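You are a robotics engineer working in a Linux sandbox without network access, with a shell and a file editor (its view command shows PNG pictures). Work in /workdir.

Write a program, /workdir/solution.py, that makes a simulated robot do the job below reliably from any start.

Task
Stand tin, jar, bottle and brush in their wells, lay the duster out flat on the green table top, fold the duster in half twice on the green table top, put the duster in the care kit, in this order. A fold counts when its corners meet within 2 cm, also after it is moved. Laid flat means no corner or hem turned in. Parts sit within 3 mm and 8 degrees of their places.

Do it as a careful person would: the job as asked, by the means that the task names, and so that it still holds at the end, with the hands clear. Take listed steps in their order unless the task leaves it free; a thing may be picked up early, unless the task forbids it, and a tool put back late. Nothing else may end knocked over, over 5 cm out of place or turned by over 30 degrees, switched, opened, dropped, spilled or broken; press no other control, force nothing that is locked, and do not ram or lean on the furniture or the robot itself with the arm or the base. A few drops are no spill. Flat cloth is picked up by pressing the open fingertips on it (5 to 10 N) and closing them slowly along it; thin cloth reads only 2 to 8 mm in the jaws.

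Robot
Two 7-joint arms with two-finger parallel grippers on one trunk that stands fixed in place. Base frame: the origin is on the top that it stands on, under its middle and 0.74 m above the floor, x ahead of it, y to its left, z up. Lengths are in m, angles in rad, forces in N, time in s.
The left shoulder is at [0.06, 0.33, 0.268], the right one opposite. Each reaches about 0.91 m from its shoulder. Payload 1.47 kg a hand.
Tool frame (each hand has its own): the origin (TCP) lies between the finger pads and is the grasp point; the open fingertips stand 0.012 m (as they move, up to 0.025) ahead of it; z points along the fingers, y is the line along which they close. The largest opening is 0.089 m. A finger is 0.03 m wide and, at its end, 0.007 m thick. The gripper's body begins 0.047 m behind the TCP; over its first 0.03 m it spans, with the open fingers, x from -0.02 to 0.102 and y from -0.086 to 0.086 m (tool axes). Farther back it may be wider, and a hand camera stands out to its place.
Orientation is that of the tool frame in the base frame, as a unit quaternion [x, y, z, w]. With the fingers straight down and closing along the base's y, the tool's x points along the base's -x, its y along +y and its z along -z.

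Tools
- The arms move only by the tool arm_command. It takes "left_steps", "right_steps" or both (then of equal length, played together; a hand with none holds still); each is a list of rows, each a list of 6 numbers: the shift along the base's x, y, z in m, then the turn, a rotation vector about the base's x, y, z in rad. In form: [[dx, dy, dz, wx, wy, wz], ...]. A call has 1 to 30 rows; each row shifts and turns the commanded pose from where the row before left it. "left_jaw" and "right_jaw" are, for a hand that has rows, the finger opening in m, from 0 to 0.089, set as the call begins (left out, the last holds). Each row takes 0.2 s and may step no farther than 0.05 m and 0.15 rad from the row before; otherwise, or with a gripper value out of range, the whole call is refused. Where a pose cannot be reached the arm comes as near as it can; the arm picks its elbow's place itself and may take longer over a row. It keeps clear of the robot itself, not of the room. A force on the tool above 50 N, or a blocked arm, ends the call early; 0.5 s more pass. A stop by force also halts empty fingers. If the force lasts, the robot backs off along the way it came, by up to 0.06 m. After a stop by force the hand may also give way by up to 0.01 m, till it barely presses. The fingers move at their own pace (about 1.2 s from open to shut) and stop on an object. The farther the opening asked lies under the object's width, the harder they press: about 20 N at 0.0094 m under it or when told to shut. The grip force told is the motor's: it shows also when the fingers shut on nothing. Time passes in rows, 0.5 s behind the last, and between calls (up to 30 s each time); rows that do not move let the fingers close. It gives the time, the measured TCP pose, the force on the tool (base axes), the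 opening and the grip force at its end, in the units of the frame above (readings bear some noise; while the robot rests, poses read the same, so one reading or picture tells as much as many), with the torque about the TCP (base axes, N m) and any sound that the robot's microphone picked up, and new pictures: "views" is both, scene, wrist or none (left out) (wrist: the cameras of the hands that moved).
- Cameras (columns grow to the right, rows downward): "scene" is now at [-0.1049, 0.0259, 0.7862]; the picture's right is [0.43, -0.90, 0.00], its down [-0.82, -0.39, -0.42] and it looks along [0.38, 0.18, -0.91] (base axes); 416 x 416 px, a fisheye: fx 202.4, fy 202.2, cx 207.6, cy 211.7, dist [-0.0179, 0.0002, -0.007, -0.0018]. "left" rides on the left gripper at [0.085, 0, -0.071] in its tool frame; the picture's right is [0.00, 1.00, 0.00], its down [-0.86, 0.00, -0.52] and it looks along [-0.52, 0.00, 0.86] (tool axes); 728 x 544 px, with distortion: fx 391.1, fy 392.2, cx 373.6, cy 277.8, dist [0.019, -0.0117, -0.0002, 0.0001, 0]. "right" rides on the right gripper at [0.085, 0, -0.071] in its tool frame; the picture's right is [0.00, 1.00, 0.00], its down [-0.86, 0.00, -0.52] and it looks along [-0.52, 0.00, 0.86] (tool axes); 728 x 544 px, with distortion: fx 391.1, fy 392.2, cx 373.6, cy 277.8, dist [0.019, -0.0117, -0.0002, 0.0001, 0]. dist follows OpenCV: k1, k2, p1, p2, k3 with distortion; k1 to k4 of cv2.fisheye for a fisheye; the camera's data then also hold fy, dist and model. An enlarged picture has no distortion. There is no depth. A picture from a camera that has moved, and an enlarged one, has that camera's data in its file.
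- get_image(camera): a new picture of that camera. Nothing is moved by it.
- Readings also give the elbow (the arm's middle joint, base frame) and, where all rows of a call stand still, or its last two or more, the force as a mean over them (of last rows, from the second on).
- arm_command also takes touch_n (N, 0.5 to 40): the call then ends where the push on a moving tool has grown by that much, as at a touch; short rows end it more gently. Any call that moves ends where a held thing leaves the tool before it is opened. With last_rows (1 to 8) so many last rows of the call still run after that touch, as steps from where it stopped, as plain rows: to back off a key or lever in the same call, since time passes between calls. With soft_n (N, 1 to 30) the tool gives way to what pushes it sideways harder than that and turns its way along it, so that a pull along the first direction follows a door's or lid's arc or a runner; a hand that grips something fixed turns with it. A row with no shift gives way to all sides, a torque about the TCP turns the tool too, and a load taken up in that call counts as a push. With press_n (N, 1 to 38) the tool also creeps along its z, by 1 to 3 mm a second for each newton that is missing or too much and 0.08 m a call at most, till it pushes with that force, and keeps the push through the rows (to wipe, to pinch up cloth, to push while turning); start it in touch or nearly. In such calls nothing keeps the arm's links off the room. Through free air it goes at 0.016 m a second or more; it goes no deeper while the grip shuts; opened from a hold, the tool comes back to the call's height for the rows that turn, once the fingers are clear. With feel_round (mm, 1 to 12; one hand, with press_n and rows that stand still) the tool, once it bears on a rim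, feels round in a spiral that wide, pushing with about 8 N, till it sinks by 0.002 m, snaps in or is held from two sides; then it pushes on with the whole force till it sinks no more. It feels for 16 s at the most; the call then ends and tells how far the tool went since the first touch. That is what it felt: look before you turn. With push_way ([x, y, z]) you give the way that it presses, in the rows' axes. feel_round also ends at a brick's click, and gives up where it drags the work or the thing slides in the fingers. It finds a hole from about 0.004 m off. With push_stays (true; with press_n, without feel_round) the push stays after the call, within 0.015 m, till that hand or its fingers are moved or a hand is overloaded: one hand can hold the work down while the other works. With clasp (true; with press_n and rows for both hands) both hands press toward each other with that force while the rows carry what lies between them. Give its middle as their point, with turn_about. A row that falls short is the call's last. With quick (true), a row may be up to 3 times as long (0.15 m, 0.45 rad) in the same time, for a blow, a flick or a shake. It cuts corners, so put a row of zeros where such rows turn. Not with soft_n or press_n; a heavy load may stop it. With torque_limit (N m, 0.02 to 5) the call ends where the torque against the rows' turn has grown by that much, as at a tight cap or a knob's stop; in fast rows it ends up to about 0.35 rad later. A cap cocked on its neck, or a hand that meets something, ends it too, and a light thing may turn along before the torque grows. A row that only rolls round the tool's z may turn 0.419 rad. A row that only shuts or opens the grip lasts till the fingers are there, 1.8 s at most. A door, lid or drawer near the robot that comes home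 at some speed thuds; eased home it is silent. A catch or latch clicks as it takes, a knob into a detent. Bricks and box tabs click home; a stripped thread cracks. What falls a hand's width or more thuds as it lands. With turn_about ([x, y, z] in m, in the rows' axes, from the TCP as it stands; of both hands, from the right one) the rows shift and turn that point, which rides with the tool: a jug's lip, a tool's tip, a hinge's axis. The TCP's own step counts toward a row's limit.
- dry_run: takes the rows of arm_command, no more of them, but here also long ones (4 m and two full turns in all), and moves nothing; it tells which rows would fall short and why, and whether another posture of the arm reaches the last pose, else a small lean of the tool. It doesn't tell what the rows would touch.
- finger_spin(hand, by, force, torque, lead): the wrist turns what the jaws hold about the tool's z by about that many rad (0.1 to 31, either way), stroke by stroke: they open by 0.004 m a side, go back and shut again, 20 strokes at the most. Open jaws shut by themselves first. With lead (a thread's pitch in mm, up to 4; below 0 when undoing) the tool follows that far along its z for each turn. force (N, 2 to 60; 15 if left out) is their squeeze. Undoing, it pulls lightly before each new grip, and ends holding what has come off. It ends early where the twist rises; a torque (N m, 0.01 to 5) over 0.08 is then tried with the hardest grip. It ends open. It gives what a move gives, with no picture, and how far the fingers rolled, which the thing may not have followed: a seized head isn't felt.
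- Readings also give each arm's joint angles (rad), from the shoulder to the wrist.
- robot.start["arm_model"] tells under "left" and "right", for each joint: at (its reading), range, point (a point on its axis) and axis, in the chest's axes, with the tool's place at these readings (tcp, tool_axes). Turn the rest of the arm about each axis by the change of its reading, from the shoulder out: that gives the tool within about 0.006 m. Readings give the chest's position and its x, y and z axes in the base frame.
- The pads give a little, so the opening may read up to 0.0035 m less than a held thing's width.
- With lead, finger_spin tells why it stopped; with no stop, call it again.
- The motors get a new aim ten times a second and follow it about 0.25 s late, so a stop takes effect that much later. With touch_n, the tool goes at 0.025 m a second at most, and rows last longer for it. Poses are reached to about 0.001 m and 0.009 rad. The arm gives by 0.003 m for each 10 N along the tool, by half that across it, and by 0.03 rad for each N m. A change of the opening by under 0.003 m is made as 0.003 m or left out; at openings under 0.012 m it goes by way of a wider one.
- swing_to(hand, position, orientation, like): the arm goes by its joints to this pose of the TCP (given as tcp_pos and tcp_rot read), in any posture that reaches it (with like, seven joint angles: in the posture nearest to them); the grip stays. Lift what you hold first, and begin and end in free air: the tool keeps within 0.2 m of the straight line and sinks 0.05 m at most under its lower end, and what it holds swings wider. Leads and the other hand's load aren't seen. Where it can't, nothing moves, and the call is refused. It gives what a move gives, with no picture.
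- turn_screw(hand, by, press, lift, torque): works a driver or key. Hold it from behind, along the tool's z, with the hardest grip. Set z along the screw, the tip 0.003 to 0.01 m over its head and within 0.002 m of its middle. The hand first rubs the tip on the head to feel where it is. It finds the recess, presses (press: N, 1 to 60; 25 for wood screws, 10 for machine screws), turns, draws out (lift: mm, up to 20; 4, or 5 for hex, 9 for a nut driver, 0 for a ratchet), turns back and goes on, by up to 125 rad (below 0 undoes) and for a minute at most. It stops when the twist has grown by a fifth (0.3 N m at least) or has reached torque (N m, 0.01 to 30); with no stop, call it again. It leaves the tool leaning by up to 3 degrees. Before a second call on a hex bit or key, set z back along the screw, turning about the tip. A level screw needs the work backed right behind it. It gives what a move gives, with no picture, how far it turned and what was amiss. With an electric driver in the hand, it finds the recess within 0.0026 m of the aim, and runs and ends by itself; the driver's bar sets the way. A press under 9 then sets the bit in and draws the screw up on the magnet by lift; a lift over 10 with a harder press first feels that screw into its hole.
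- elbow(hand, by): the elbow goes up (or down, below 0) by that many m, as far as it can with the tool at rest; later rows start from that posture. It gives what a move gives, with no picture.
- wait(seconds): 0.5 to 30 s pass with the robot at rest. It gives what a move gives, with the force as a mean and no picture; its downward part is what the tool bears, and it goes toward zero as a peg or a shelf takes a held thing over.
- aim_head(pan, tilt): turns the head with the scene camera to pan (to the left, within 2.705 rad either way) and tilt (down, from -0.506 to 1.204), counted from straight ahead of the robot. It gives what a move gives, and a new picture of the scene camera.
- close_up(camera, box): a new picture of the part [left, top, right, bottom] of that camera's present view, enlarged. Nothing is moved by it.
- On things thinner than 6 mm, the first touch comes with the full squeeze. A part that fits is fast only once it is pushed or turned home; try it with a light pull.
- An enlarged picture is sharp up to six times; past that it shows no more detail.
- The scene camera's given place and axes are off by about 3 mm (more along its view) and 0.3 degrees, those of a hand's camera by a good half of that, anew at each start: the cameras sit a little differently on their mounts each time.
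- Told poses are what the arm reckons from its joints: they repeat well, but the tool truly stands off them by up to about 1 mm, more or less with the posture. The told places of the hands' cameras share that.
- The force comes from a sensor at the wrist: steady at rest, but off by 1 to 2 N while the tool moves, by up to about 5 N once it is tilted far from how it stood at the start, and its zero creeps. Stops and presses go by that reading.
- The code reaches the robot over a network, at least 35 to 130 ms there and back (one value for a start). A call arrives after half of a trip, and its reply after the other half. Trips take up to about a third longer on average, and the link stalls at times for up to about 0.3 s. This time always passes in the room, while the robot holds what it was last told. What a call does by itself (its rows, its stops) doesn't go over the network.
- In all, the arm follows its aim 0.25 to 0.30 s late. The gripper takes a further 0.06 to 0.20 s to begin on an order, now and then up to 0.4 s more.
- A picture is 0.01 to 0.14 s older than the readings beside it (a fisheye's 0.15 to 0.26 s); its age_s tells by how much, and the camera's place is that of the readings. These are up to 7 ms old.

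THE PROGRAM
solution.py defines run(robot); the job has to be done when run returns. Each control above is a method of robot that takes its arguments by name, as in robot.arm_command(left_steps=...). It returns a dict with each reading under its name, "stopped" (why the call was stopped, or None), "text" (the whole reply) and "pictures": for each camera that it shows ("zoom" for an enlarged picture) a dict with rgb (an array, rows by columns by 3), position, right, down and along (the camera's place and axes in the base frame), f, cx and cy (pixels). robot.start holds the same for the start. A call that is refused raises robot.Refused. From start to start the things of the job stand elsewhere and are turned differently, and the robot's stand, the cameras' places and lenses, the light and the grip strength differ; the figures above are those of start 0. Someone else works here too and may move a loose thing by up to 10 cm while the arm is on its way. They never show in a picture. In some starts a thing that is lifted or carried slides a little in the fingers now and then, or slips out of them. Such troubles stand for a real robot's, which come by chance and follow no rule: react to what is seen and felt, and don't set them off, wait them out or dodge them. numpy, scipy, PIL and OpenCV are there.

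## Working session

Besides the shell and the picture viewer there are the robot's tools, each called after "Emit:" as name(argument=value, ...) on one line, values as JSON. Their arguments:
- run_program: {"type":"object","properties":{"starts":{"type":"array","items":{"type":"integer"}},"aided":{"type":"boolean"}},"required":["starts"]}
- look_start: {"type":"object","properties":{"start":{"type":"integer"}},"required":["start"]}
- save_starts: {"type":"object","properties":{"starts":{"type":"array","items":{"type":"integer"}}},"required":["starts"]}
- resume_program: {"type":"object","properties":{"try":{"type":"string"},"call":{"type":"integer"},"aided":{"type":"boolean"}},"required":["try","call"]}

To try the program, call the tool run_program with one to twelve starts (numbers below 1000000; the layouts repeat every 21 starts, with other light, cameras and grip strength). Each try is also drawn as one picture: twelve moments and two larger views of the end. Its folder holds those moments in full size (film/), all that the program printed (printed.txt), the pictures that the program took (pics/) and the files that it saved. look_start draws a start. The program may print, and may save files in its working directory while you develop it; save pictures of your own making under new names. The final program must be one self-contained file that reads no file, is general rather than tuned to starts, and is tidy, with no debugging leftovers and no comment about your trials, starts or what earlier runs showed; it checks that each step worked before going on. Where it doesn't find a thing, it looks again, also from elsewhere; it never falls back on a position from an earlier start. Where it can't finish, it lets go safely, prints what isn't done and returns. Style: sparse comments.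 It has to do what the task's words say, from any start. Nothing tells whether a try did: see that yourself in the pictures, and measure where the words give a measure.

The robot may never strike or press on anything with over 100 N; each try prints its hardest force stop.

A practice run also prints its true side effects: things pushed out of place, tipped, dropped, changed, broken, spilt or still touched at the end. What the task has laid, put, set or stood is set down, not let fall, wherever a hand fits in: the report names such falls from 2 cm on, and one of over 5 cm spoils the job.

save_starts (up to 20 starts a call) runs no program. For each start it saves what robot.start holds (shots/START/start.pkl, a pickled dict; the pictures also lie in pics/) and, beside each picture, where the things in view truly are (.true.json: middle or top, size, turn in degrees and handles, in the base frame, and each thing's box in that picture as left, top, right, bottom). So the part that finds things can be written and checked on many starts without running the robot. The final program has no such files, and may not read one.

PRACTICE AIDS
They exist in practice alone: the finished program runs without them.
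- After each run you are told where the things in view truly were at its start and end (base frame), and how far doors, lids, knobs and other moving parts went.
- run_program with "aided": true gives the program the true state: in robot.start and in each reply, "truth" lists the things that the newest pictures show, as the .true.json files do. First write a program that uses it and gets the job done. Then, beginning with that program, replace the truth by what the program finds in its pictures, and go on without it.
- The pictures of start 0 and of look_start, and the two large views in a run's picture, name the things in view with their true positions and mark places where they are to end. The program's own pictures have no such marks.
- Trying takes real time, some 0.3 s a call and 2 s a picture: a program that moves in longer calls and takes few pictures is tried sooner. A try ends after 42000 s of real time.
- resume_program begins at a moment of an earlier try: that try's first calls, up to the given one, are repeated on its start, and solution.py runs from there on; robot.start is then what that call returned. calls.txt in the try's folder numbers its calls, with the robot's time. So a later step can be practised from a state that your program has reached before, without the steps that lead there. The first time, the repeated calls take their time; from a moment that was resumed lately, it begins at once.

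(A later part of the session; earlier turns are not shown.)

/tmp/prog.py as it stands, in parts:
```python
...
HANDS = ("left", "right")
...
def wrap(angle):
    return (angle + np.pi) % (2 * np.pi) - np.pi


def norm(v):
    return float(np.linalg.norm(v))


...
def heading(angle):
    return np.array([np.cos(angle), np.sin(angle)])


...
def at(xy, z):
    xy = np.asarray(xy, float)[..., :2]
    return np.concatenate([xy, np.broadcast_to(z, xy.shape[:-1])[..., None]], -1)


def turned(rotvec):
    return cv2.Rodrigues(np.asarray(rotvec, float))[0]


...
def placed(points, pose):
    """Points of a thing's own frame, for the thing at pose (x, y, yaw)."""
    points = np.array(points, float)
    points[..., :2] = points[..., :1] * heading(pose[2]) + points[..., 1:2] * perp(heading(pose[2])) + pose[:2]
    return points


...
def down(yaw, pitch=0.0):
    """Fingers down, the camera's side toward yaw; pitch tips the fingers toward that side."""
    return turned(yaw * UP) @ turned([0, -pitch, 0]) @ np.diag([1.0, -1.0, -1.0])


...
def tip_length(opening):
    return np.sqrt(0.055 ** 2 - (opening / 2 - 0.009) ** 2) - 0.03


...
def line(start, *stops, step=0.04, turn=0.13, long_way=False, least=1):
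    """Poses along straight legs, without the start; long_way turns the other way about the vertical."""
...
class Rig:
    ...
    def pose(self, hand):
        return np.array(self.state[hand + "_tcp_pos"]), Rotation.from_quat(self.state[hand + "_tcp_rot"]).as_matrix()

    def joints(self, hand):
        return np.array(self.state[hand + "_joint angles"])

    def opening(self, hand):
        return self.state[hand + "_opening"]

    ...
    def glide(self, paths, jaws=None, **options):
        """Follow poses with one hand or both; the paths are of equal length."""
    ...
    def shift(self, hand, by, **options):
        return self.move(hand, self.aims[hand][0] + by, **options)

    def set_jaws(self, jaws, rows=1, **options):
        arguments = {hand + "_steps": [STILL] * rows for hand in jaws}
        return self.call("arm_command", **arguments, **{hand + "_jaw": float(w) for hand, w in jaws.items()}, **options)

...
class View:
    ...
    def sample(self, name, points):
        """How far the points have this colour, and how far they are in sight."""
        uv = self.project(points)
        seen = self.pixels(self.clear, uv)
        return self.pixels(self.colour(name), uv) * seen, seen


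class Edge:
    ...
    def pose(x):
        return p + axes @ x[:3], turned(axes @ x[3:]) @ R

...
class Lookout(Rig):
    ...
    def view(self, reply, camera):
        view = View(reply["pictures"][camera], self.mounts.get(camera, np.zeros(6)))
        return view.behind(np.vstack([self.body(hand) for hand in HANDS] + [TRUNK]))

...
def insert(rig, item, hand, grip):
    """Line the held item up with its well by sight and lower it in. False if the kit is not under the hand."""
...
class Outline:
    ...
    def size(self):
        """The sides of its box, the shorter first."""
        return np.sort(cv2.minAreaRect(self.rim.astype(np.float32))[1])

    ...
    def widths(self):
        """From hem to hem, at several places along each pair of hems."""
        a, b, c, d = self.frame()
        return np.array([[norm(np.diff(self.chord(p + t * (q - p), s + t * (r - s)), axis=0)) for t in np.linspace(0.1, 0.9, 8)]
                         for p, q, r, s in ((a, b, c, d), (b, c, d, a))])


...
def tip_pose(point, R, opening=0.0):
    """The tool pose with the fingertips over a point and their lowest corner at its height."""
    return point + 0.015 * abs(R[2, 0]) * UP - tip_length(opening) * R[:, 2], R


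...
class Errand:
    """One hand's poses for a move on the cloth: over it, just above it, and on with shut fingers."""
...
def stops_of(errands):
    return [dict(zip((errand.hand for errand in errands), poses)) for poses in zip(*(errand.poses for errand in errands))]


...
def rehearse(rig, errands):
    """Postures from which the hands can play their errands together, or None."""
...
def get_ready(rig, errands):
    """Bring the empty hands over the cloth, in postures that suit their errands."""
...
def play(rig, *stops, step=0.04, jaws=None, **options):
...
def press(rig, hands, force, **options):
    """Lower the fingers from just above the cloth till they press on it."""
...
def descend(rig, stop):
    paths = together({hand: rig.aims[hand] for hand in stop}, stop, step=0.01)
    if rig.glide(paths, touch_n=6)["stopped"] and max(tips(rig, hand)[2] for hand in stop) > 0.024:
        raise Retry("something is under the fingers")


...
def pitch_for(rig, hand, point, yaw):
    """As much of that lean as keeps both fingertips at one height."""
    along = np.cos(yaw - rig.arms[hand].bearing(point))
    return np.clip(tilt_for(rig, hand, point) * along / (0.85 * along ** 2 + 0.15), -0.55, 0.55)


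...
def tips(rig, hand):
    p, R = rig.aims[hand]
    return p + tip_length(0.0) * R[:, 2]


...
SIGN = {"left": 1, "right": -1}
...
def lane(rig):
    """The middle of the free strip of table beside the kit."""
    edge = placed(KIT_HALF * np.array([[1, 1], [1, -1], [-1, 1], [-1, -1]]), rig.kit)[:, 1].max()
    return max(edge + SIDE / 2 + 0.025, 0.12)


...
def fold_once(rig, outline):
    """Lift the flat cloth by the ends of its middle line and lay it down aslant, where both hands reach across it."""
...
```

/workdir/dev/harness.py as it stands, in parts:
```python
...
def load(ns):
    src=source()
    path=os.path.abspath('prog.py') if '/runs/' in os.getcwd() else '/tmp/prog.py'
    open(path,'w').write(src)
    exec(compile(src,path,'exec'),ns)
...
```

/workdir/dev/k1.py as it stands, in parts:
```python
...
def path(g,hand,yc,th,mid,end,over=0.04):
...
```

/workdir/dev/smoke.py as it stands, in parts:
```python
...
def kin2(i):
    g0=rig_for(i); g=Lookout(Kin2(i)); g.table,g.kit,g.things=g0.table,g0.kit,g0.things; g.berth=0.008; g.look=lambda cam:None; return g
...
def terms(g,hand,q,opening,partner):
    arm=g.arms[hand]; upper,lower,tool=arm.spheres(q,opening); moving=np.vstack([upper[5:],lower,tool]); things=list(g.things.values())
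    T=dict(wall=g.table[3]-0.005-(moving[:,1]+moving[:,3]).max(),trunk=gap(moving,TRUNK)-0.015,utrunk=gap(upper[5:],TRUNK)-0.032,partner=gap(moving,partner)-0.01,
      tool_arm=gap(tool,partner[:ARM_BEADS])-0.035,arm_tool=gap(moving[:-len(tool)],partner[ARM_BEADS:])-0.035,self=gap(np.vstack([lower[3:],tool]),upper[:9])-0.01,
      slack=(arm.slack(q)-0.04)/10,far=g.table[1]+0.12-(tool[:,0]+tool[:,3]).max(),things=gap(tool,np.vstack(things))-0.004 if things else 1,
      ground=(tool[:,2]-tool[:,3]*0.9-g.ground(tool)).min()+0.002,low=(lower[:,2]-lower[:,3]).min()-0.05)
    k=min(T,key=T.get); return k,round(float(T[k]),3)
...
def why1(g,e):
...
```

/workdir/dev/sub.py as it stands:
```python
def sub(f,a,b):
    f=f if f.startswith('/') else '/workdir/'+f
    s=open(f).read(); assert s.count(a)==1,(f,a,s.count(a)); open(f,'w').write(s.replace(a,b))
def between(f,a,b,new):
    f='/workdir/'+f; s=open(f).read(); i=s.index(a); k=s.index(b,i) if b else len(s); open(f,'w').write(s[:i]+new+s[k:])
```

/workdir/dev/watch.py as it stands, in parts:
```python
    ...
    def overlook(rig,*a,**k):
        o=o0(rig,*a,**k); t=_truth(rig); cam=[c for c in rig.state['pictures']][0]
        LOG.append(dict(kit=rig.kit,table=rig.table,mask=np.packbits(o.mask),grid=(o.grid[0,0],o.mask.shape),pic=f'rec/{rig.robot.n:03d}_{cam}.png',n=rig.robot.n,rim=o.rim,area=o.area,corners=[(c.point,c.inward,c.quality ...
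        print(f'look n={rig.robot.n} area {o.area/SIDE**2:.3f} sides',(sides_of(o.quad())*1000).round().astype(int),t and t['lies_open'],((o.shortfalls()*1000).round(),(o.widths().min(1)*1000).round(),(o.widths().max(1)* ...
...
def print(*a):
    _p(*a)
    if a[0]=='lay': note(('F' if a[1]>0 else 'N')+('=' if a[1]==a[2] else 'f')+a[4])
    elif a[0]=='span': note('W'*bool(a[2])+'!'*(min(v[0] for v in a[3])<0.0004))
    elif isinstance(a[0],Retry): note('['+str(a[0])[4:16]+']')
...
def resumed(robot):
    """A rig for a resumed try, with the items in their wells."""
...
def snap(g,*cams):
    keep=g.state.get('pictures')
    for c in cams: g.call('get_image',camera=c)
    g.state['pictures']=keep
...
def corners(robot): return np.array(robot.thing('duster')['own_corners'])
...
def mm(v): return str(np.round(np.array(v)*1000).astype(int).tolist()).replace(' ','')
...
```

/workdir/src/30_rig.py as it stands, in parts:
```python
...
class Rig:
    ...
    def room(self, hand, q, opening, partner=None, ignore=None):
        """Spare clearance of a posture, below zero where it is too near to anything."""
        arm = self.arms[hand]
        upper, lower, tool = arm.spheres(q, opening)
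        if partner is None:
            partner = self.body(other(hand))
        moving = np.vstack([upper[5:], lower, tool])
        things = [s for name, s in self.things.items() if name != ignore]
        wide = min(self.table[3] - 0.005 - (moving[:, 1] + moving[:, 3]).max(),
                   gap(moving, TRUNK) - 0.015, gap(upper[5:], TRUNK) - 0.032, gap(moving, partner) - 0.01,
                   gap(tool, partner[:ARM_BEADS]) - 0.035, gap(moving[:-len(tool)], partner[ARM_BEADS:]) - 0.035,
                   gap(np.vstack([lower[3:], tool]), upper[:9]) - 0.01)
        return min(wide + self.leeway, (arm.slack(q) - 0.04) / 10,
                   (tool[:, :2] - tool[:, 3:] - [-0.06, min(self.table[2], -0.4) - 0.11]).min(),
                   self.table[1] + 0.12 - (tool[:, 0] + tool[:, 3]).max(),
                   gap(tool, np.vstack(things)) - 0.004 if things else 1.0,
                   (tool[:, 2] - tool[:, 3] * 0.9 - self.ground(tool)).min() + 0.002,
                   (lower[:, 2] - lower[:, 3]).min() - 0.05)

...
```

View /workdir/runs/095_start130/film/07_736s.png

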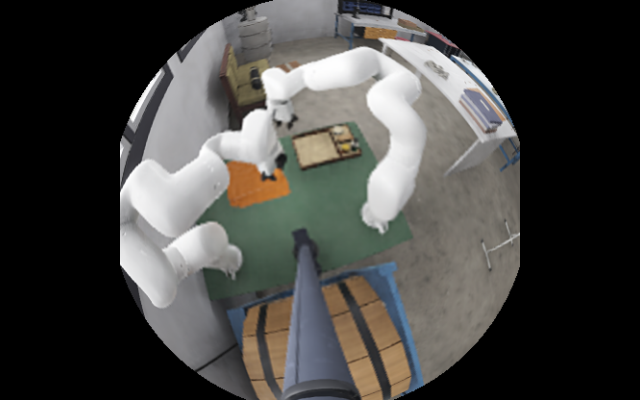

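```bash
cd /workdir && python -c "
import json
for i in range(21):
    T=json.load(open(f'shots/{i}/pics/000_scene.true.json')); T=T if isinstance(T,list) else T.get('things',T)
    t=[t for t in T if t['name']=='green table top'][0]; print(i,round(t['top'][0]+t['size'][0]/2,4),t['yaw'],end=' | ')
"; tail -5 runs/107*/printed.txt
```

```text
0 0.59 0.0 | 1 0.54 0.0 | 2 0.59 0.0 | 3 0.59 0.0 | 4 0.59 0.0 | 5 0.59 0.0 | 6 0.59 0.0 | 7 0.59 0.0 | 8 0.54 0.0 | 9 0.59 0.0 | 10 0.59 0.0 | 11 0.59 0.0 | 12 0.59 0.0 | 13 0.59 0.0 | 14 0.59 0.0 | 15 0.59 0.0 | 16 0.59 0.0 | 17 0.54 0.0 | 18 0.59 0.0 | 19 0.54 0.0 | 20 0.59 0.0 | 
```

```bash
cd /workdir && cat > dev/n1.py <<'EOF'
_ground=Rig.ground
def ground(self,s):
    return np.where(s[:,0]-s[:,3]>getattr(self,'edge',9),-0.3,_ground(self,s))
Rig.ground=ground

def find_edge(rig, view):
    xs=rig.table[1]+np.arange(-0.04,0.03,0.0005); ys=np.arange(-0.1,0.4,0.005)
    green,seen=view.sample("table",at(np.stack(np.meshgrid(xs,ys),-1),0.0))
    ok=(seen.min(1)>0.99)&(green[:,:20].min(1)>0.5)&(green[:,-10:].max(1)<0.5)
    e=xs[0]+0.0005*(green[ok]>0.5).sum(1)
    print('edge',ok.sum(),np.percentile(e,[10,50,90]).round(4) if ok.any() else '')
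    return np.median(e) if ok.sum()>10 else None

def pose_of(outline):
    (x,y),size,angle=cv2.minAreaRect(outline.rim.astype(np.float32))
    yaw=np.radians(angle)+np.pi/2*(size[1]>size[0])
    return np.array([x,y,wrap(2*yaw)/2])

def slide(rig, start, goal, offset, jaw=0.08, force=5):
    for hand,flip in itertools.product(HANDS,(0,1)):
        ends=[(placed(offset,pose),pose[2]+flip*np.pi) for pose in (start,goal)]
        pitch=np.mean([pitch_for(rig,hand,at(p,0.0),yaw) for p,yaw in ends])
        poses=[tip_pose(at(ends[k][0],z),down(ends[k][1],pitch),jaw) for k,z in ((0,0.06),(0,0.016),(1,0.016),(1,0.07))]
        errand=Errand(rig,hand,poses,jaw)
        if get_ready(rig,[errand]):
            descend(rig,{hand:poses[1]}); press(rig,[hand],force)
            p,R=rig.aims[hand]
            rig.glide({hand:line((p,R),(at(poses[2][0],p[2]),poses[2][1]),step=0.012,turn=0.07)},press_n=force,push_way=[0,0,-1])
            rig.shift(hand,0.06*UP,step=0.015)
            rig.cloth=goal[None,:2]
            return True
    return False

def scooping(hand, point, tilt, roll, yaw=0.0, opening=0.0):
    s=SIGN[hand]; R=turned(yaw*UP)@turned([-s*tilt,0,0])@down(np.pi*(s>0)-s*roll)
    return point-tip_length(0.0)*R[:,2],R

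def fold_errands(rig, pose, size, tilt=0.75, mid=1.1, last=0.75, bite=0.02, back=0.016, jaw=0.089):
    E=[]
    for hand in HANDS:
        s=SIGN[hand]; y=s*(size[0]/2-bite); x=size[1]/2-back
        P=[scooping(hand,placed([x,y+s*d,z],pose),tilt,0,pose[2]) for d,z in ((0.015,0.07),(0.0,-0.012))]
        P+=[scooping(hand,placed([x,y,0.006],pose),tilt,0,pose[2])]
        for t in np.linspace(0,1,13)[1:]:
            a=np.pi*t
            P.append(scooping(hand,placed([x*np.cos(a),y-s*0.004*np.sin(a),0.006+0.014*t+0.095*np.sin(a)],pose),np.interp(t,[0,0.4,0.6,1],[tilt,mid,mid,last]),a,pose[2]))
        E.append(Errand(rig,hand,P,jaw,True))
    return E
EOF
cat > dev/k3.py <<'EOF'
exec(open('/workdir/dev/smoke.py').read().split("if __name__")[0])
exec(open('/workdir/dev/n1.py').read())
for i in (4,1,5,19,7,8):
    g=kin2(i); g.edge=0.54 if i in (1,8,17,19) else 0.59
    for dy in (-0.04,-0.02,0,0.02):
        E=fold_errands(g,np.array([g.edge+0.04-0.1445,lane(g)+dy,0]),[0.145,0.289])
        print(i,dy,[why1(g,e) for e in E],bool(rehearse(g,E)))
EOF
python dev/k3.py
```

```text
4 -0.04 ['0.8:ok 1.0:ok 0.5:ok', ''] False
4 -0.02 ['0.8:ok 1.0:ok 0.5:ok', ''] False
4 0 ['0.8:ok 1.0:ok 0.5:ok', ''] False
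4 0.02 ['0.8:ok 1.0:ok 0.5:ok', ''] False
1 -0.04 ['0.8:q@14[1.8 0.7 2.8] 1.0:q@14[1.8 1.1 2.8] 0.5:q@14[1.9 0.6 2.8]', ''] False
1 -0.02 ['0.8:q@14[1.8 0.7 2.8] 1.0:q@14[1.7 1.1 2.8] 0.5:q@14[1.8 0.6 2.8]', ''] False
1 0 ['0.8:q@14[1.7 0.7 2.8] 1.0:q@14[1.6 1.  2.8] 0.5:q@14[1.7 0.6 2.8]', ''] False
1 0.02 ['0.8:q@14[1.6 0.6 2.8] 1.0:q@15[1.6 1.  2.8] 0.5:q@14[1.7 0.5 2.8]', ''] False
5 -0.04 ['0.8:ok 1.0:ok 0.5:ok', ''] False
5 -0.02 ['0.8:ok 1.0:ok 0.5:ok', ''] False
5 0 ['0.8:ok 1.0:ok 0.5:ok', ''] False
5 0.02 ['0.8:wall@8 1.0:wall@8 0.5:wall@8', ''] False
19 -0.04 ['0.8:q@15[1.5 0.6 2.8] 1.0:ok 0.5:ok', ''] False
19 -0.02 ['0.8:ok 1.0:ok 0.5:ok', ''] False
19 0 ['0.8:wall@7 1.0:wall@7 0.5:wall@7', ''] False
19 0.02 ['0.8:wall@5 1.0:wall@5 0.5:wall@5', ''] False
7 -0.04 ['0.8:ok 1.0:ok 0.5:ok', ''] False
7 -0.02 ['0.8:ok 1.0:ok 0.5:ok', ''] False
7 0 ['0.8:ok 1.0:ok 0.5:ok', ''] False
7 0.02 ['0.8:ok 1.0:ok 0.5:ok', ''] False
8 -0.04 ['0.8:q@14[1.7 0.6 2.8] 1.0:q@14[1.6 1.  2.8] 0.5:q@14[1.7 0.6 2.8]', ''] False
8 -0.02 ['0.8:q@15[1.6 0.6 2.8] 1.0:q@15[1.6 1.  2.8] 0.5:q@15[1.6 0.5 2.8]', ''] False
8 0 ['0.8:ok 1.0:ok 0.5:ok', ''] False
8 0.02 ['0.8:wall@8 1.0:wall@8 0.5:wall@8', ''] False
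```

```bash
cd /workdir && sed -i 's/self.table\[1\] + 0.12 - (tool/self.table[1] + 0.15 - (tool/' src/30_rig.py && sed -i 's/far=g.table\[1\]+0.12/far=g.table[1]+0.15/' dev/smoke.py && python dev/k3.py | cut -c1-200
```

```text
4 -0.04 ['0.8:ok 1.0:ok 0.5:ok', '-0.0:slack@116 -0.3:ok 0.3:slack@116'] True
4 -0.02 ['0.8:ok 1.0:ok 0.5:ok', '-0.0:slack@116 -0.3:ok 0.3:slack@126'] True
4 0 ['0.8:ok 1.0:ok 0.5:ok', '-0.0:slack@116 -0.3:ok 0.3:slack@126'] True
4 0.02 ['0.8:ok 1.0:ok 0.5:ok', '-0.0:slack@116 -0.3:ok 0.3:slack@126'] True
1 -0.04 ['0.8:q@14[1.8 0.7 2.8] 1.0:q@14[1.8 1.1 2.8] 0.5:q@14[1.9 0.6 2.8]', '-0.0:slack@116 -0.3:ok 0.3:slack@116'] False
1 -0.02 ['0.8:q@14[1.8 0.7 2.8] 1.0:q@14[1.7 1.1 2.8] 0.5:q@14[1.8 0.6 2.8]', '-0.0:slack@116 -0.3:ok 0.3:slack@116'] False
1 0 ['0.8:q@14[1.7 0.7 2.8] 1.0:q@14[1.6 1.  2.8] 0.5:q@14[1.7 0.6 2.8]', '-0.0:slack@116 -0.3:ok 0.3:slack@116'] False
1 0.02 ['0.8:q@14[1.6 0.6 2.8] 1.0:q@15[1.6 1.  2.8] 0.5:q@14[1.7 0.5 2.8]', '-0.0:slack@116 -0.3:ok 0.3:slack@116'] False
5 -0.04 ['0.8:ok 1.0:ok 0.5:ok', '-0.0:slack@116 -0.3:ok 0.3:slack@126'] True
5 -0.02 ['0.8:ok 1.0:ok 0.5:ok', '-0.0:slack@116 -0.3:ok 0.3:slack@126'] True
5 0 ['0.8:ok 1.0:ok 0.5:ok', '-0.0:slack@116 -0.3:ok 0.3:slack@126'] True
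5 0.02 ['0.8:wall@8 1.0:wall@8 0.5:wall@8', '-0.0:slack@116 -0.3:ok 0.3:slack@126'] False
19 -0.04 ['0.8:q@15[1.5 0.6 2.8] 1.0:ok 0.5:ok', '-0.0:slack@116 -0.3:ok 0.3:slack@126'] True
19 -0.02 ['0.8:ok 1.0:ok 0.5:ok', '-0.0:slack@116 -0.3:ok 0.3:slack@126'] True
19 0 ['0.8:wall@7 1.0:wall@7 0.5:wall@7', '-0.0:slack@116 -0.3:ok 0.3:slack@126'] False
19 0.02 ['0.8:wall@5 1.0:wall@5 0.5:wall@5', '-0.0:slack@116 -0.3:ok 0.3:slack@126'] False
7 -0.04 ['0.8:ok 1.0:ok 0.5:ok', '-0.0:slack@116 -0.3:ok 0.3:slack@116'] True
7 -0.02 ['0.8:ok 1.0:ok 0.5:ok', '-0.0:slack@116 -0.3:ok 0.3:slack@126'] True
7 0 ['0.8:ok 1.0:ok 0.5:ok', '-0.0:slack@116 -0.3:ok 0.3:slack@126'] True
7 0.02 ['0.8:ok 1.0:ok 0.5:ok', '-0.0:slack@116 -0.3:ok 0.3:slack@126'] True
8 -0.04 ['0.8:q@14[1.7 0.6 2.8] 1.0:q@14[1.6 1.  2.8] 0.5:q@14[1.7 0.6 2.8]', '-0.0:slack@116 -0.3:ok 0.3:slack@116'] False
8 -0.02 ['0.8:q@15[1.6 0.6 2.8] 1.0:q@15[1.6 1.  2.8] 0.5:q@15[1.6 0.5 2.8]', '-0.0:slack@116 -0.3:ok 0.3:slack@126'] False
8 0 ['0.8:ok 1.0:ok 0.5:ok', '-0.0:slack@116 -0.3:ok 0.3:slack@126'] True
8 0.02 ['0.8:wall@8 1.0:wall@8 0.5:wall@8', '-0.0:slack@116 -0.3:ok 0.3:slack@126'] False
```

```bash
cd /workdir && cat > dev/b1.py <<'EOF'
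import sys; sys.path.insert(0,'/workdir/dev')
import harness,traceback,time; harness.load(globals()); exec(open('/workdir/dev/watch.py').read())
exec(open('/workdir/dev/n1.py').read())
def st(g,label,*cams):
    snap(g,*(cams or ('scene',))); print(label,'n',g.robot.n,mm(corners(g.robot)),'tips',mm([tips(g,h) for h in HANDS]),mm([g.opening(h)*10 for h in HANDS]))
def run(robot):
    robot,g=resumed(robot); g.berth=0.008; g.cloth=np.array([[0.45,0.12]])
    try:
        overlook(g); o=overlook(g); g.edge=find_edge(g,g.view(g.state,list(g.state['pictures'])[0])); side=np.median(o.widths())
        fold_once(g,o); o=seen(g,'F1',0.39)
        goal=np.array([g.edge+0.04-side/2,lane(g)-0.01,0.0])
        for _ in range(2):
            p=pose_of(o); print('pose',mm(p),'goal',mm(goal),'n',robot.n)
            if norm(p[:2]-goal[:2])<0.006 and abs(p[2])<0.04: break
            slide(g,p,goal,[0.04,0]); o=seen(g,'slid',0.39)
        p=pose_of(o); print('pose',mm(p),'n',robot.n)
        E=fold_errands(g,p,o.size()); assert get_ready(g,E); S=stops_of(E); st(g,'over',*HANDS)
        play(g,S[2],step=0.015); st(g,'low',*HANDS)
        g.set_jaws({h:0.04 for h in HANDS}); st(g,'half',*HANDS)
        play(g,S[3],step=0.01); g.set_jaws({h:0.008 for h in HANDS}); g.set_jaws({h:0.0 for h in HANDS}); st(g,'shut',*HANDS)
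        for k in (4,7,10,13): play(g,*S[k:k+3],step=0.02); st(g,f'fold{k}','scene',*HANDS)
        g.set_jaws({h:0.018 for h in HANDS}); st(g,'open',*HANDS)
        g.glide({h:[(g.aims[h][0]+at(SIGN[h]*np.array([0,d]),z),g.aims[h][1]) for d,z in ((0.008,0.002),(0.016,0.004),(0.026,0.008),(0.036,0.015),(0.045,0.04),(0.045,0.08))] for h in HANDS}); st(g,'off',*HANDS)
        g.cloth=np.array([[p[0]-0.07,p[1]]]); seen(g,'F2')
    except Exception: print('CRASH',traceback.format_exc()[-900:])
EOF
cp dev/b1.py solution.py
```

```text
(no output)
```

Emit:
resume_program(try="095_start130", call=311, aided=true)

```text
start 130: the program ran to its end; ended at 689 s after 52 calls; force stops 0; side effects: none; picture: runs/108_start130/film.png
truly, at the start (base frame, m): care kit middle [0.46, -0.238, 0.015], turned 89.0 degrees; horsehair brush middle [0.238, -0.107, 0.018], turned 162.0 degrees; balm tin middle [0.263, -0.349, 0.014], turned -115.0 degrees; wax jar middle [0.166, -0.18, 0.021], turned 34.0 degrees; lotion bottle middle [0.327, 0.007, 0.042], turned 154.0 degrees; duster middle [0.32, 0.21, 0.016], its own corners [[0.358, 0.094, 0.001], [0.325, 0.194, 0.001], [0.223, 0.299, 0.001], [0.392, 0.233, 0.001]], 25% lying open; green table top top [0.25, 0.012, 0.0], turned 0.0 degrees; care kit top [0.461, -0.188, 0.005], turned 89.0 degrees
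truly, at the end (base frame, m): care kit middle [0.46, -0.238, 0.015], turned 89.0 degrees; horsehair brush middle [0.458, -0.337, 0.03], turned 179.0 degrees; balm tin middle [0.521, -0.325, 0.026], turned -111.0 degrees; wax jar middle [0.395, -0.314, 0.033], turned -22.0 degrees; lotion bottle middle [0.392, -0.36, 0.054], turned 9.0 degrees; duster middle [0.495, 0.109, 0.0], its own corners [[0.348, 0.035, 0.008], [0.615, 0.043, -0.033], [0.613, 0.049, -0.041], [0.354, 0.04, 0.001]], 47% lying open; green table top top [0.25, 0.012, 0.0], turned 0.0 degrees; care kit top [0.461, -0.188, 0.005], turned 89.0 degrees
```

```bash
cd /workdir && cat dev/l.sh; grep -v '^      q' runs/108_start130/trace.txt | cut -c1-260 | tail -62
```

```text
grep -hE '^## .|^      > [^s]' /workdir/runs/$1*/trace.txt | cut -c4-${2:-200}
[11 t=605.5 43s] arm_command {'left_jaw': 0.04} L n=1 p=[0.411, 0.2429, 0.1706] F=[0.3, -0.1, -0.2] o=0.0399/0.0
[12 t=609.9 48s] swing_to {} R n=0 p=[0.3971, -0.1297, 0.2403] F=[0.4, 0.1, 0.4] o=0.0479/0.0
[13 t=610.9 49s] arm_command {'right_jaw': 0.04} R n=2 p=[0.397, -0.1311, 0.1697] F=[0.4, -0.3, 0.5] o=0.0399/0.0
[14 t=612.7 51s] arm_command {'left_jaw': 0.04, 'right_jaw': 0.04} L n=1 p=[0.4113, 0.2422, 0.1485] F=[0.2, 0.0, -0.4] o=0.0399/0.0 R n=1 p=[0.3974, -0.1015, 0.1481] F=[0.3, 0.3, 0.5] o=0.0399/0.1
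[15 t=613.8 52s] elbow {'by': -0.0216} L n=0 p=[0.4115, 0.2424, 0.1489] F=[0.4, -0.3, 0.0] o=0.0399/0.0
[16 t=615.2 53s] arm_command {} L n=3 p=[0.4112, 0.2428, 0.0838] F=[0.5, -0.2, -0.2] o=0.0399/0.0 R n=3 p=[0.3976, -0.0103, 0.0837] F=[0.4, 0.2, 0.6] o=0.0399/0.0
[17 t=None 54s] get_image {'camera': 'left'}
      cloth [[0.542, -0.039, 0.008], [0.555, 0.246, 0.001], [0.264, 0.264, 0.004], [0.257, -0.022, 0.001]] open 0.96 top 0.009 {}
[18 t=616.5 55s] elbow {'by': -0.0282} L n=0 p=[0.4112, 0.2429, 0.084] F=[0.4, 0.2, -0.7] o=0.0399/0.0
[19 t=620.0 61s] arm_command {'touch_n': 6} L n=6 p=[0.4112, 0.2425, 0.032] F=[0.5, -0.2, -0.2] o=0.0399/0.0 R n=6 p=[0.3968, -0.0102, 0.0315] F=[0.4, 0.1, 0.5] o=0.0399/0.0
[20 t=621.6 67s] arm_command {'press_n': 5.0, 'push_way': [0, 0, -1]} L n=5 p=[0.4122, 0.2421, 0.0252] F=[-1.1, 0.3, 9.3] o=0.0407/1.2 R n=5 p=[0.3978, -0.0091, 0.0255] F=[-0.3, -0.2, 6.0] o=0.0403/0.0
[21 t=623.2 75s] arm_command {'press_n': 5.0, 'push_way': [0, 0, -1]} L n=5 p=[0.4119, 0.2422, 0.0253] F=[0.2, -0.2, 5.5] o=0.0403/0.5 R n=5 p=[0.3977, -0.0092, 0.0255] F=[0.4, 0.1, 4.6] o=0.0403/0.4
[22 t=629.6 109s] arm_command {'left_jaw': 0.005, 'right_jaw': 0.005, 'press_n': 5.0, 'push_way': [0, 0, -1]} L n=5 p=[0.412, 0.2425, 0.0262] F=[0.3, -0.9, 5.5] o=0.0046/0.0 R n=5 p=[0.398, -0.0091, 0.0261] F=[0.7, 0.2, 4.3] o=0.0046/0.0
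[23 t=631.5 120s] arm_command {'left_jaw': 0.0, 'right_jaw': 0.0, 'press_n': 5.0, 'push_way': [0, 0, -1]} L n=4 p=[0.4122, 0.2424, 0.026] F=[-1.0, 0.3, 6.6] o=0.0019/28.0 R n=4 p=[0.3981, -0.0093, 0.026] F=[0.6, 0.3, 4.4] o=0.0019/28.4
## pinched n= 23 [0.0019, 0.0019]
[24 t=635.8 150s] arm_command {} L n=14 p=[0.5066, 0.211, 0.1819] F=[0.1, 0.3, -0.4] o=0.0019/27.9 R n=14 p=[0.4328, -0.0285, 0.1817] F=[0.3, 0.3, 0.3] o=0.0019/28.1
[25 t=640.5 179s] arm_command {} L n=17 p=[0.4904, 0.2446, 0.0873] F=[0.1, -0.1, -0.5] o=0.0019/27.5 R n=17 p=[0.359, 0.0301, 0.0879] F=[0.5, 0.3, 0.3] o=0.0019/27.8
[26 t=642.0 190s] arm_command {} L n=4 p=[0.4435, 0.273, 0.0357] F=[0.2, 0.1, 0.6] o=0.0019/27.5 R n=4 p=[0.3127, 0.0594, 0.0353] F=[0.5, 0.2, 0.3] o=0.0019/27.8
[27 t=643.1 199s] elbow {'by': -0.0272} L n=0 p=[0.4433, 0.2729, 0.0357] F=[0.4, 0.0, -0.1] o=0.0019/28.2
[28 t=644.0 205s] arm_command {} L n=1 p=[0.4348, 0.2785, 0.0337] F=[0.3, -0.1, 0.1] o=0.0019/28.2 R n=1 p=[0.3036, 0.0647, 0.0332] F=[0.5, 0.2, 0.4] o=0.0019/27.9
[29 t=647.2 214s] arm_command {'left_jaw': 0.035, 'right_jaw': 0.035} L n=9 p=[0.4132, 0.292, 0.1341] F=[0.1, -0.2, -0.5] o=0.0353/0.0 R n=9 p=[0.2821, 0.0779, 0.1329] F=[0.5, 0.3, 0.2] o=0.035/0.0
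[30 t=651.5 217s] arm_command {} R n=18 p=[0.3296, -0.385, 0.3303] F=[0.6, 0.8, 0.3] o=0.035/0.1
[31 t=654.2 220s] arm_command {'left_jaw': 0.089} L n=10 p=[0.3676, 0.1426, 0.2907] F=[0.2, -0.3, -0.4] o=0.0885/0.1
[32 t=None 220s] get_image {'camera': 'left'}
      cloth [[0.401, -0.026, 0.008], [0.554, 0.22, 0.001], [0.552, 0.229, 0.001], [0.4, -0.019, 0.001]] open 0.5 top 0.016 {}
## look n=32 area 0.506 sides [294 142 287 139] 0.5 
## F1[148,297] 03:7/10[1,-7,7] 12:9/9[2,-9,0] top 0.016
## pose [419,138,1002] goal [492,110,0] n 32
[33 t=657.3 224s] arm_command {'left_jaw': 0.08} L n=9 p=[0.4413, 0.1713, 0.1701] F=[0.4, -0.1, 0.0] o=0.0794/0.1
[34 t=658.6 225s] arm_command {'left_jaw': 0.08} L n=3 p=[0.4398, 0.1731, 0.0744] F=[0.0, 0.4, -1.1] o=0.0794/0.1
[35 t=661.0 227s] arm_command {'touch_n': 6} L n=5 p=[0.4402, 0.1715, 0.031] F=[-0.4, 0.0, -0.5] o=0.0794/0.1
[36 t=662.6 231s] arm_command {'press_n': 5, 'push_way': [0, 0, -1]} L n=5 p=[0.4406, 0.1718, 0.021] F=[0.5, 0.0, -0.1] o=0.0794/0.0
[37 t=664.2 237s] arm_command {'press_n': 5, 'push_way': [0, 0, -1]} L n=5 p=[0.4417, 0.1719, 0.0173] F=[-0.8, 0.3, 4.8] o=0.0806/1.6
[38 t=665.9 243s] arm_command {'press_n': 5, 'push_way': [0, 0, -1]} L n=5 p=[0.4416, 0.1719, 0.0173] F=[-0.5, 0.1, 4.6] o=0.0802/2.7
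[39 t=669.5 259s] arm_command {'press_n': 5, 'push_way': [0, 0, -1]} L n=15 p=[0.5313, 0.1116, 0.0173] F=[-0.6, 1.1, 6.4] o=0.0806/2.3
[40 t=671.0 265s] arm_command {} L n=4 p=[0.5303, 0.11, 0.0741] F=[0.6, 0.0, -0.5] o=0.0794/0.0
[41 t=673.0 267s] arm_command {'left_jaw': 0.089} L n=7 p=[0.4431, 0.1114, 0.2918] F=[0.3, 0.5, -0.1] o=0.0885/0.0
[42 t=None 268s] get_image {'camera': 'left'}
      cloth [[0.345, 0.034, 0.008], [0.619, 0.043, -0.024], [0.616, 0.05, -0.033], [0.35, 0.038, 0.001]] open 0.47 top 0.016 {}
## look n=42 area 0.463 sides [282 143 258 132] 0.47 
## slid[146,285] 03:6/9[-5,-4,7] 12:8/12[3,-7,9] top 0.016
## pose [485,110,14] goal [492,110,0] n 42
[43 t=675.1 270s] arm_command {'left_jaw': 0.08} L n=4 p=[0.5262, 0.1105, 0.1711] F=[0.5, 0.2, -0.4] o=0.0794/0.1
[44 t=676.5 272s] arm_command {'left_jaw': 0.08} L n=3 p=[0.5252, 0.1106, 0.0757] F=[0.2, 0.3, -0.5] o=0.0794/0.1
[45 t=679.1 274s] arm_command {'touch_n': 6} L n=5 p=[0.5252, 0.1108, 0.0314] F=[0.1, 0.3, -0.3] o=0.0794/0.1
[46 t=680.7 278s] arm_command {'press_n': 5, 'push_way': [0, 0, -1]} L n=5 p=[0.5258, 0.1104, 0.0204] F=[0.4, 0.2, -0.5] o=0.0794/0.1
[47 t=682.3 284s] arm_command {'press_n': 5, 'push_way': [0, 0, -1]} L n=5 p=[0.5265, 0.1102, 0.0176] F=[-1.3, 0.8, 6.0] o=0.0802/2.5
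[48 t=683.9 293s] arm_command {'press_n': 5, 'push_way': [0, 0, -1]} L n=5 p=[0.5264, 0.1102, 0.0176] F=[-0.7, 0.4, 5.4] o=0.0802/1.6
[49 t=684.9 298s] arm_command {'press_n': 5, 'push_way': [0, 0, -1]} L n=1 p=[0.5311, 0.1093, 0.0178] F=[0.4, -0.2, 3.3] o=0.0802/0.4
[50 t=686.3 304s] arm_command {} L n=4 p=[0.5303, 0.1105, 0.0749] F=[0.4, 0.1, -0.4] o=0.0794/0.0
[51 t=688.3 306s] arm_command {'left_jaw': 0.089} L n=7 p=[0.4429, 0.1097, 0.2912] F=[-0.2, 0.4, -0.6] o=0.0885/0.0
[52 t=None 306s] get_image {'camera': 'left'}
      cloth [[0.348, 0.035, 0.008], [0.615, 0.043, -0.033], [0.613, 0.049, -0.041], [0.354, 0.04, 0.001]] open 0.47 top 0.015 {}
## look n=52 area 0.451 sides [277 143 253 128] 0.47 
## slid[147,279] 03:8/10[-6,-5,7] 12:6/10[2,-6,8] top 0.015
## pose [488,109,0] n 52
## CRASH Traceback (most recent call last):
  File "solution.py", line 17, in run
    E=fold_errands(g,p,o.size()); assert get_ready(g,E); S=stops_of(E); st(g,'over',*HANDS)
                                         ~~~~~~~~~^^^^^
AssertionError
```

```bash
cd /workdir && python -c "
import cv2,numpy as np
a=[cv2.imread(f'runs/108_start130/rec/{n}_left.png') for n in ('032','052')]
cv2.imwrite('viz/m.png',np.hstack(a))"; grep edge runs/108_start130/trace.txt
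```

```text
## edge 96 [0.593  0.5945 0.596 ]
```

View /workdir/viz/m.png

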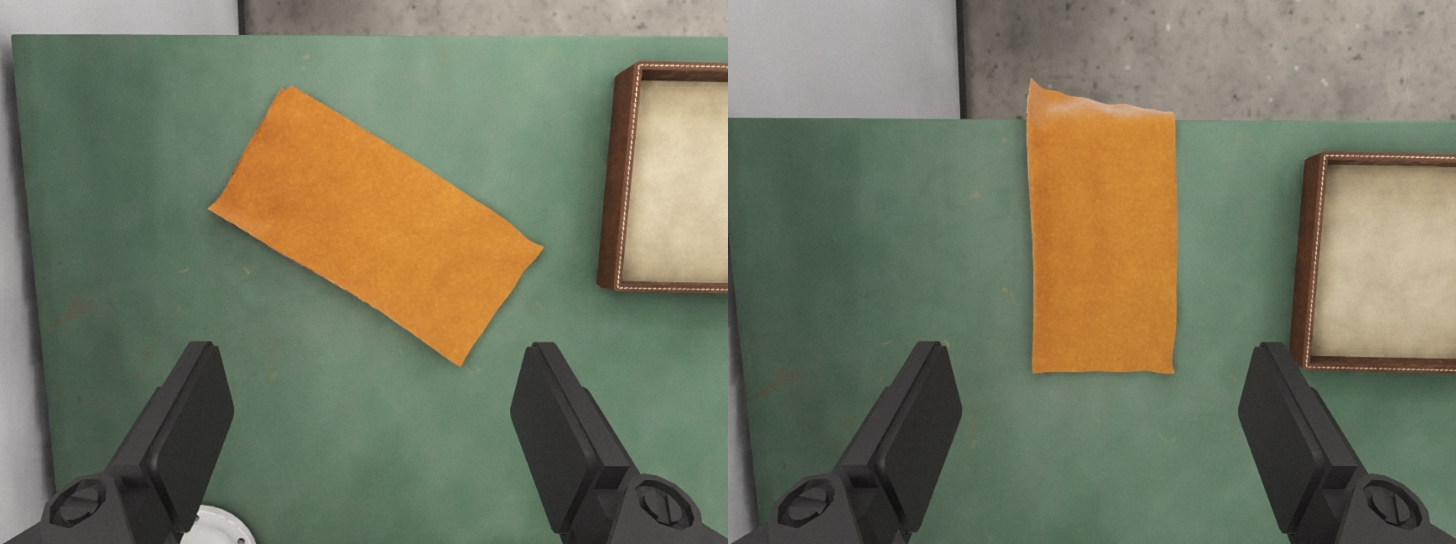

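```bash
cd /workdir && python - <<'EOF'
import sys; sys.path.insert(0,'dev')
from sub import *
between('dev/n1.py','def pose_of','def slide','''def pose_of(outline, length):
    (x,y),size,angle=cv2.minAreaRect(outline.rim.astype(np.float32))
    yaw=wrap(2*(np.radians(angle)+np.pi/2*(size[1]>size[0])))/2
    return np.r_[[x,y]+(length-max(size))/2*heading(yaw)*(outline.rim[:,0].max()>0.58),yaw]

''')
sub('dev/n1.py','y=s*(size[0]/2-bite); x=size[1]/2-back','y=s*(size[0]/2-bite); x=(rig.edge+0.022-placed([0,y],pose)[0])/np.cos(pose[2]); print("back",size[1]/2-x)')
sub('dev/n1.py','(0.0,-0.012))','(0.0,-0.018))')
sub('dev/b1.py','g.edge+0.04-side/2','g.edge+0.031-side/2')
sub('dev/b1.py','''            p=pose_of(o); print('pose',mm(p),'goal\'''','''            p=pose_of(o,side); print('pose',mm(p),'goal\'''')
sub('dev/b1.py',"p=pose_of(o); print('pose',mm(p),'n'","p=pose_of(o,side); print('pose',mm(p),'n'")
sub('dev/b1.py','fold_errands(g,p,o.size())','fold_errands(g,p,[o.size()[0],side])')
sub('dev/b1.py',"; side=np.median","-0.003; side=np.median")
EOF
cat > dev/k3.py <<'EOF'
exec(open('/workdir/dev/smoke.py').read().split("if __name__")[0])
exec(open('/workdir/dev/n1.py').read())
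g=kin2(4); g.edge=0.5915
E=fold_errands(g,np.array([g.edge+0.031-0.1445,0.11,0.02]),[0.147,0.289])
print([why1(g,e) for e in E],bool(rehearse(g,E)),get_ready(g,E))
S=stops_of(E); play(g,*S[2:]); print([g.joints(h).round(2) for h in HANDS])
EOF
python dev/k3.py; cp dev/b1.py solution.py
```

```text
back 0.007902752793101514
back 0.010043038172095536
['0.8:ok 1.0:ok 0.5:ok', '-0.0:slack@116 -0.3:ok 0.3:slack@126'] True True
[array([ 1.69,  0.63, -1.55,  2.78,  1.62,  1.35, -1.12]), array([-0.44,  0.76,  0.98,  2.61, -0.48, -0.23, -2.38])]
```

Emit:
resume_program(try="095_start130", call=311, aided=true)

```text
start 130: the program ran to its end; ended at 732 s after 88 calls; force stops 0; side effects: none; picture: runs/109_start130/film.png
truly, at the start (base frame, m): care kit middle [0.46, -0.238, 0.015], turned 89.0 degrees; horsehair brush middle [0.238, -0.107, 0.018], turned 162.0 degrees; balm tin middle [0.263, -0.349, 0.014], turned -115.0 degrees; wax jar middle [0.166, -0.18, 0.021], turned 34.0 degrees; lotion bottle middle [0.327, 0.007, 0.042], turned 154.0 degrees; duster middle [0.32, 0.21, 0.016], its own corners [[0.358, 0.094, 0.001], [0.325, 0.194, 0.001], [0.223, 0.299, 0.001], [0.392, 0.233, 0.001]], 25% lying open; green table top top [0.25, 0.012, 0.0], turned 0.0 degrees; care kit top [0.461, -0.188, 0.005], turned 89.0 degrees
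truly, at the end (base frame, m): care kit middle [0.46, -0.238, 0.015], turned 89.0 degrees; horsehair brush middle [0.458, -0.337, 0.03], turned 179.0 degrees; balm tin middle [0.521, -0.325, 0.026], turned -111.0 degrees; wax jar middle [0.395, -0.314, 0.033], turned -22.0 degrees; lotion bottle middle [0.392, -0.36, 0.054], turned 9.0 degrees; duster middle [0.398, 0.104, 0.004], its own corners [[0.355, 0.03, 0.008], [0.325, 0.042, 0.017], [0.313, 0.043, 0.019], [0.357, 0.033, 0.001]], 28% lying open; green table top top [0.25, 0.012, 0.0], turned 0.0 degrees; care kit top [0.461, -0.188, 0.005], turned 89.0 degrees
```

```bash
cd /workdir && sh dev/l.sh 109 220 | tail -32
```

```text
look n=2 area 0.980 sides [281 280 281 285] 0.96 (array([-1.,  4.,  1.,  3.]), array([281., 285.]), array([287., 290.]))
look n=4 area 0.982 sides [280 281 282 284] 0.96 (array([2., 4., 0., 4.]), array([282., 286.]), array([286., 291.]))
edge 88 [0.5945 0.5958 0.597 ]
pinched n= 23 [0.0019, 0.0019]
look n=30 area 0.507 sides [290 143 294 133] 0.5 
F1[148,296] 03:7/10[0,-7,7] 12:11/11[2,-11,0] top 0.016
pose [418,139,1003] goal [481,110,0] n 30
look n=40 area 0.479 sides [292 143 262 139] 0.48 
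slid[148,294] 03:6/9[-5,-4,7] 12:8/14[3,-7,12] top 0.015
pose [477,108,20] goal [481,110,0] n 40
pose [477,108,20] n 40
back 0.004477144273083211
back 0.006653066848209599
over n 48 [[337,30,8],[617,42,-14],[614,49,-26],[342,34,1]] tips [[614,179,70],[615,42,70]] [885,889]
low n 51 [[337,30,8],[617,42,-14],[614,49,-26],[342,34,1]] tips [[615,165,-18],[615,57,-18]] [889,889]
half n 54 [[353,30,8],[608,39,-27],[603,46,-36],[357,34,1]] tips [[615,164,-18],[615,56,-18]] [399,403]
shut n 59 [[353,30,9],[615,62,-7],[601,46,-25],[357,34,1]] tips [[615,163,6],[615,57,6]] [19,19]
fold4 n 63 [[354,30,9],[588,60,71],[564,48,37],[357,34,1]] tips [[574,161,77],[574,59,77]] [19,19]
fold7 n 67 [[354,30,9],[490,66,112],[495,47,73],[357,34,1]] tips [[476,158,108],[478,58,108]] [19,19]
fold10 n 71 [[354,30,9],[384,69,82],[417,47,67],[357,34,1]] tips [[378,157,84],[382,55,84]] [19,19]
fold13 n 75 [[354,31,10],[336,64,25],[377,70,27],[357,34,1]] tips [[338,159,20],[342,51,20]] [19,19]
open n 78 [[355,30,10],[334,62,26],[328,72,40],[357,34,1]] tips [[338,159,20],[342,51,20]] [179,179]
off n 83 [[355,30,8],[325,42,17],[313,43,19],[357,33,1]] tips [[338,205,100],[342,6,100]] [179,179]
look n=88 area 0.280 sides [154 129 156 148] 0.28 
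F2[153,162] 45/49 [[18,-7,8],[-12,5,17],[-24,6,19],[20,-4,1]] top 0.02
```

```bash
cd /workdir && cat dev/ws.py; ls runs/109_start130/rec | grep png | tr '\n' ' '; python -c "
import cv2,numpy as np,glob
def g(n,c): return cv2.resize(cv2.imread(glob.glob(f'runs/109_start130/rec/{n:03d}_*.png')[0]),(485,362))
rows=[[47,50,53],[48,51,54],[58,59,88]]
cv2.imwrite('viz/m.png',np.vstack([np.hstack([g(n,0) for n in r]) for r in rows]))"
```

```text
"""ws.py cols px run cam [x0 y0 x1 y1]: raw wrist pictures"""
import sys,glob; sys.path.insert(0,'/workdir/dev')
from lshow import *
px=int(sys.argv[2]); fs=sorted(glob.glob(f'/workdir/runs/{sys.argv[3]}*/rec/*_{sys.argv[4]}.png')); b=list(map(int,sys.argv[5:9])) or [0,0,728,544]
ims=[]
for f in fs:
    im=cv2.imread(f)[b[1]:b[3],b[0]:b[2]]; im=cv2.resize(im,(px,px*im.shape[0]//im.shape[1]),interpolation=cv2.INTER_AREA); cv2.putText(im,f.split('/')[-1][:3],(2,12),0,0.4,(255,255,255),1); ims.append(im)
sheet(ims,int(sys.argv[1]))
002_left.png 004_left.png 017_left.png 030_left.png 040_left.png 047_left.png 048_right.png 050_left.png 051_right.png 053_left.png 054_right.png 058_left.png 059_right.png 061_scene.png 062_left.png 063_right.png 065_scene.png 066_left.png 067_right.png 069_scene.png 070_left.png 071_right.png 073_scene.png 074_left.png 075_right.png 077_left.png 078_right.png 082_left.png 083_right.png 088_left.png 
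```

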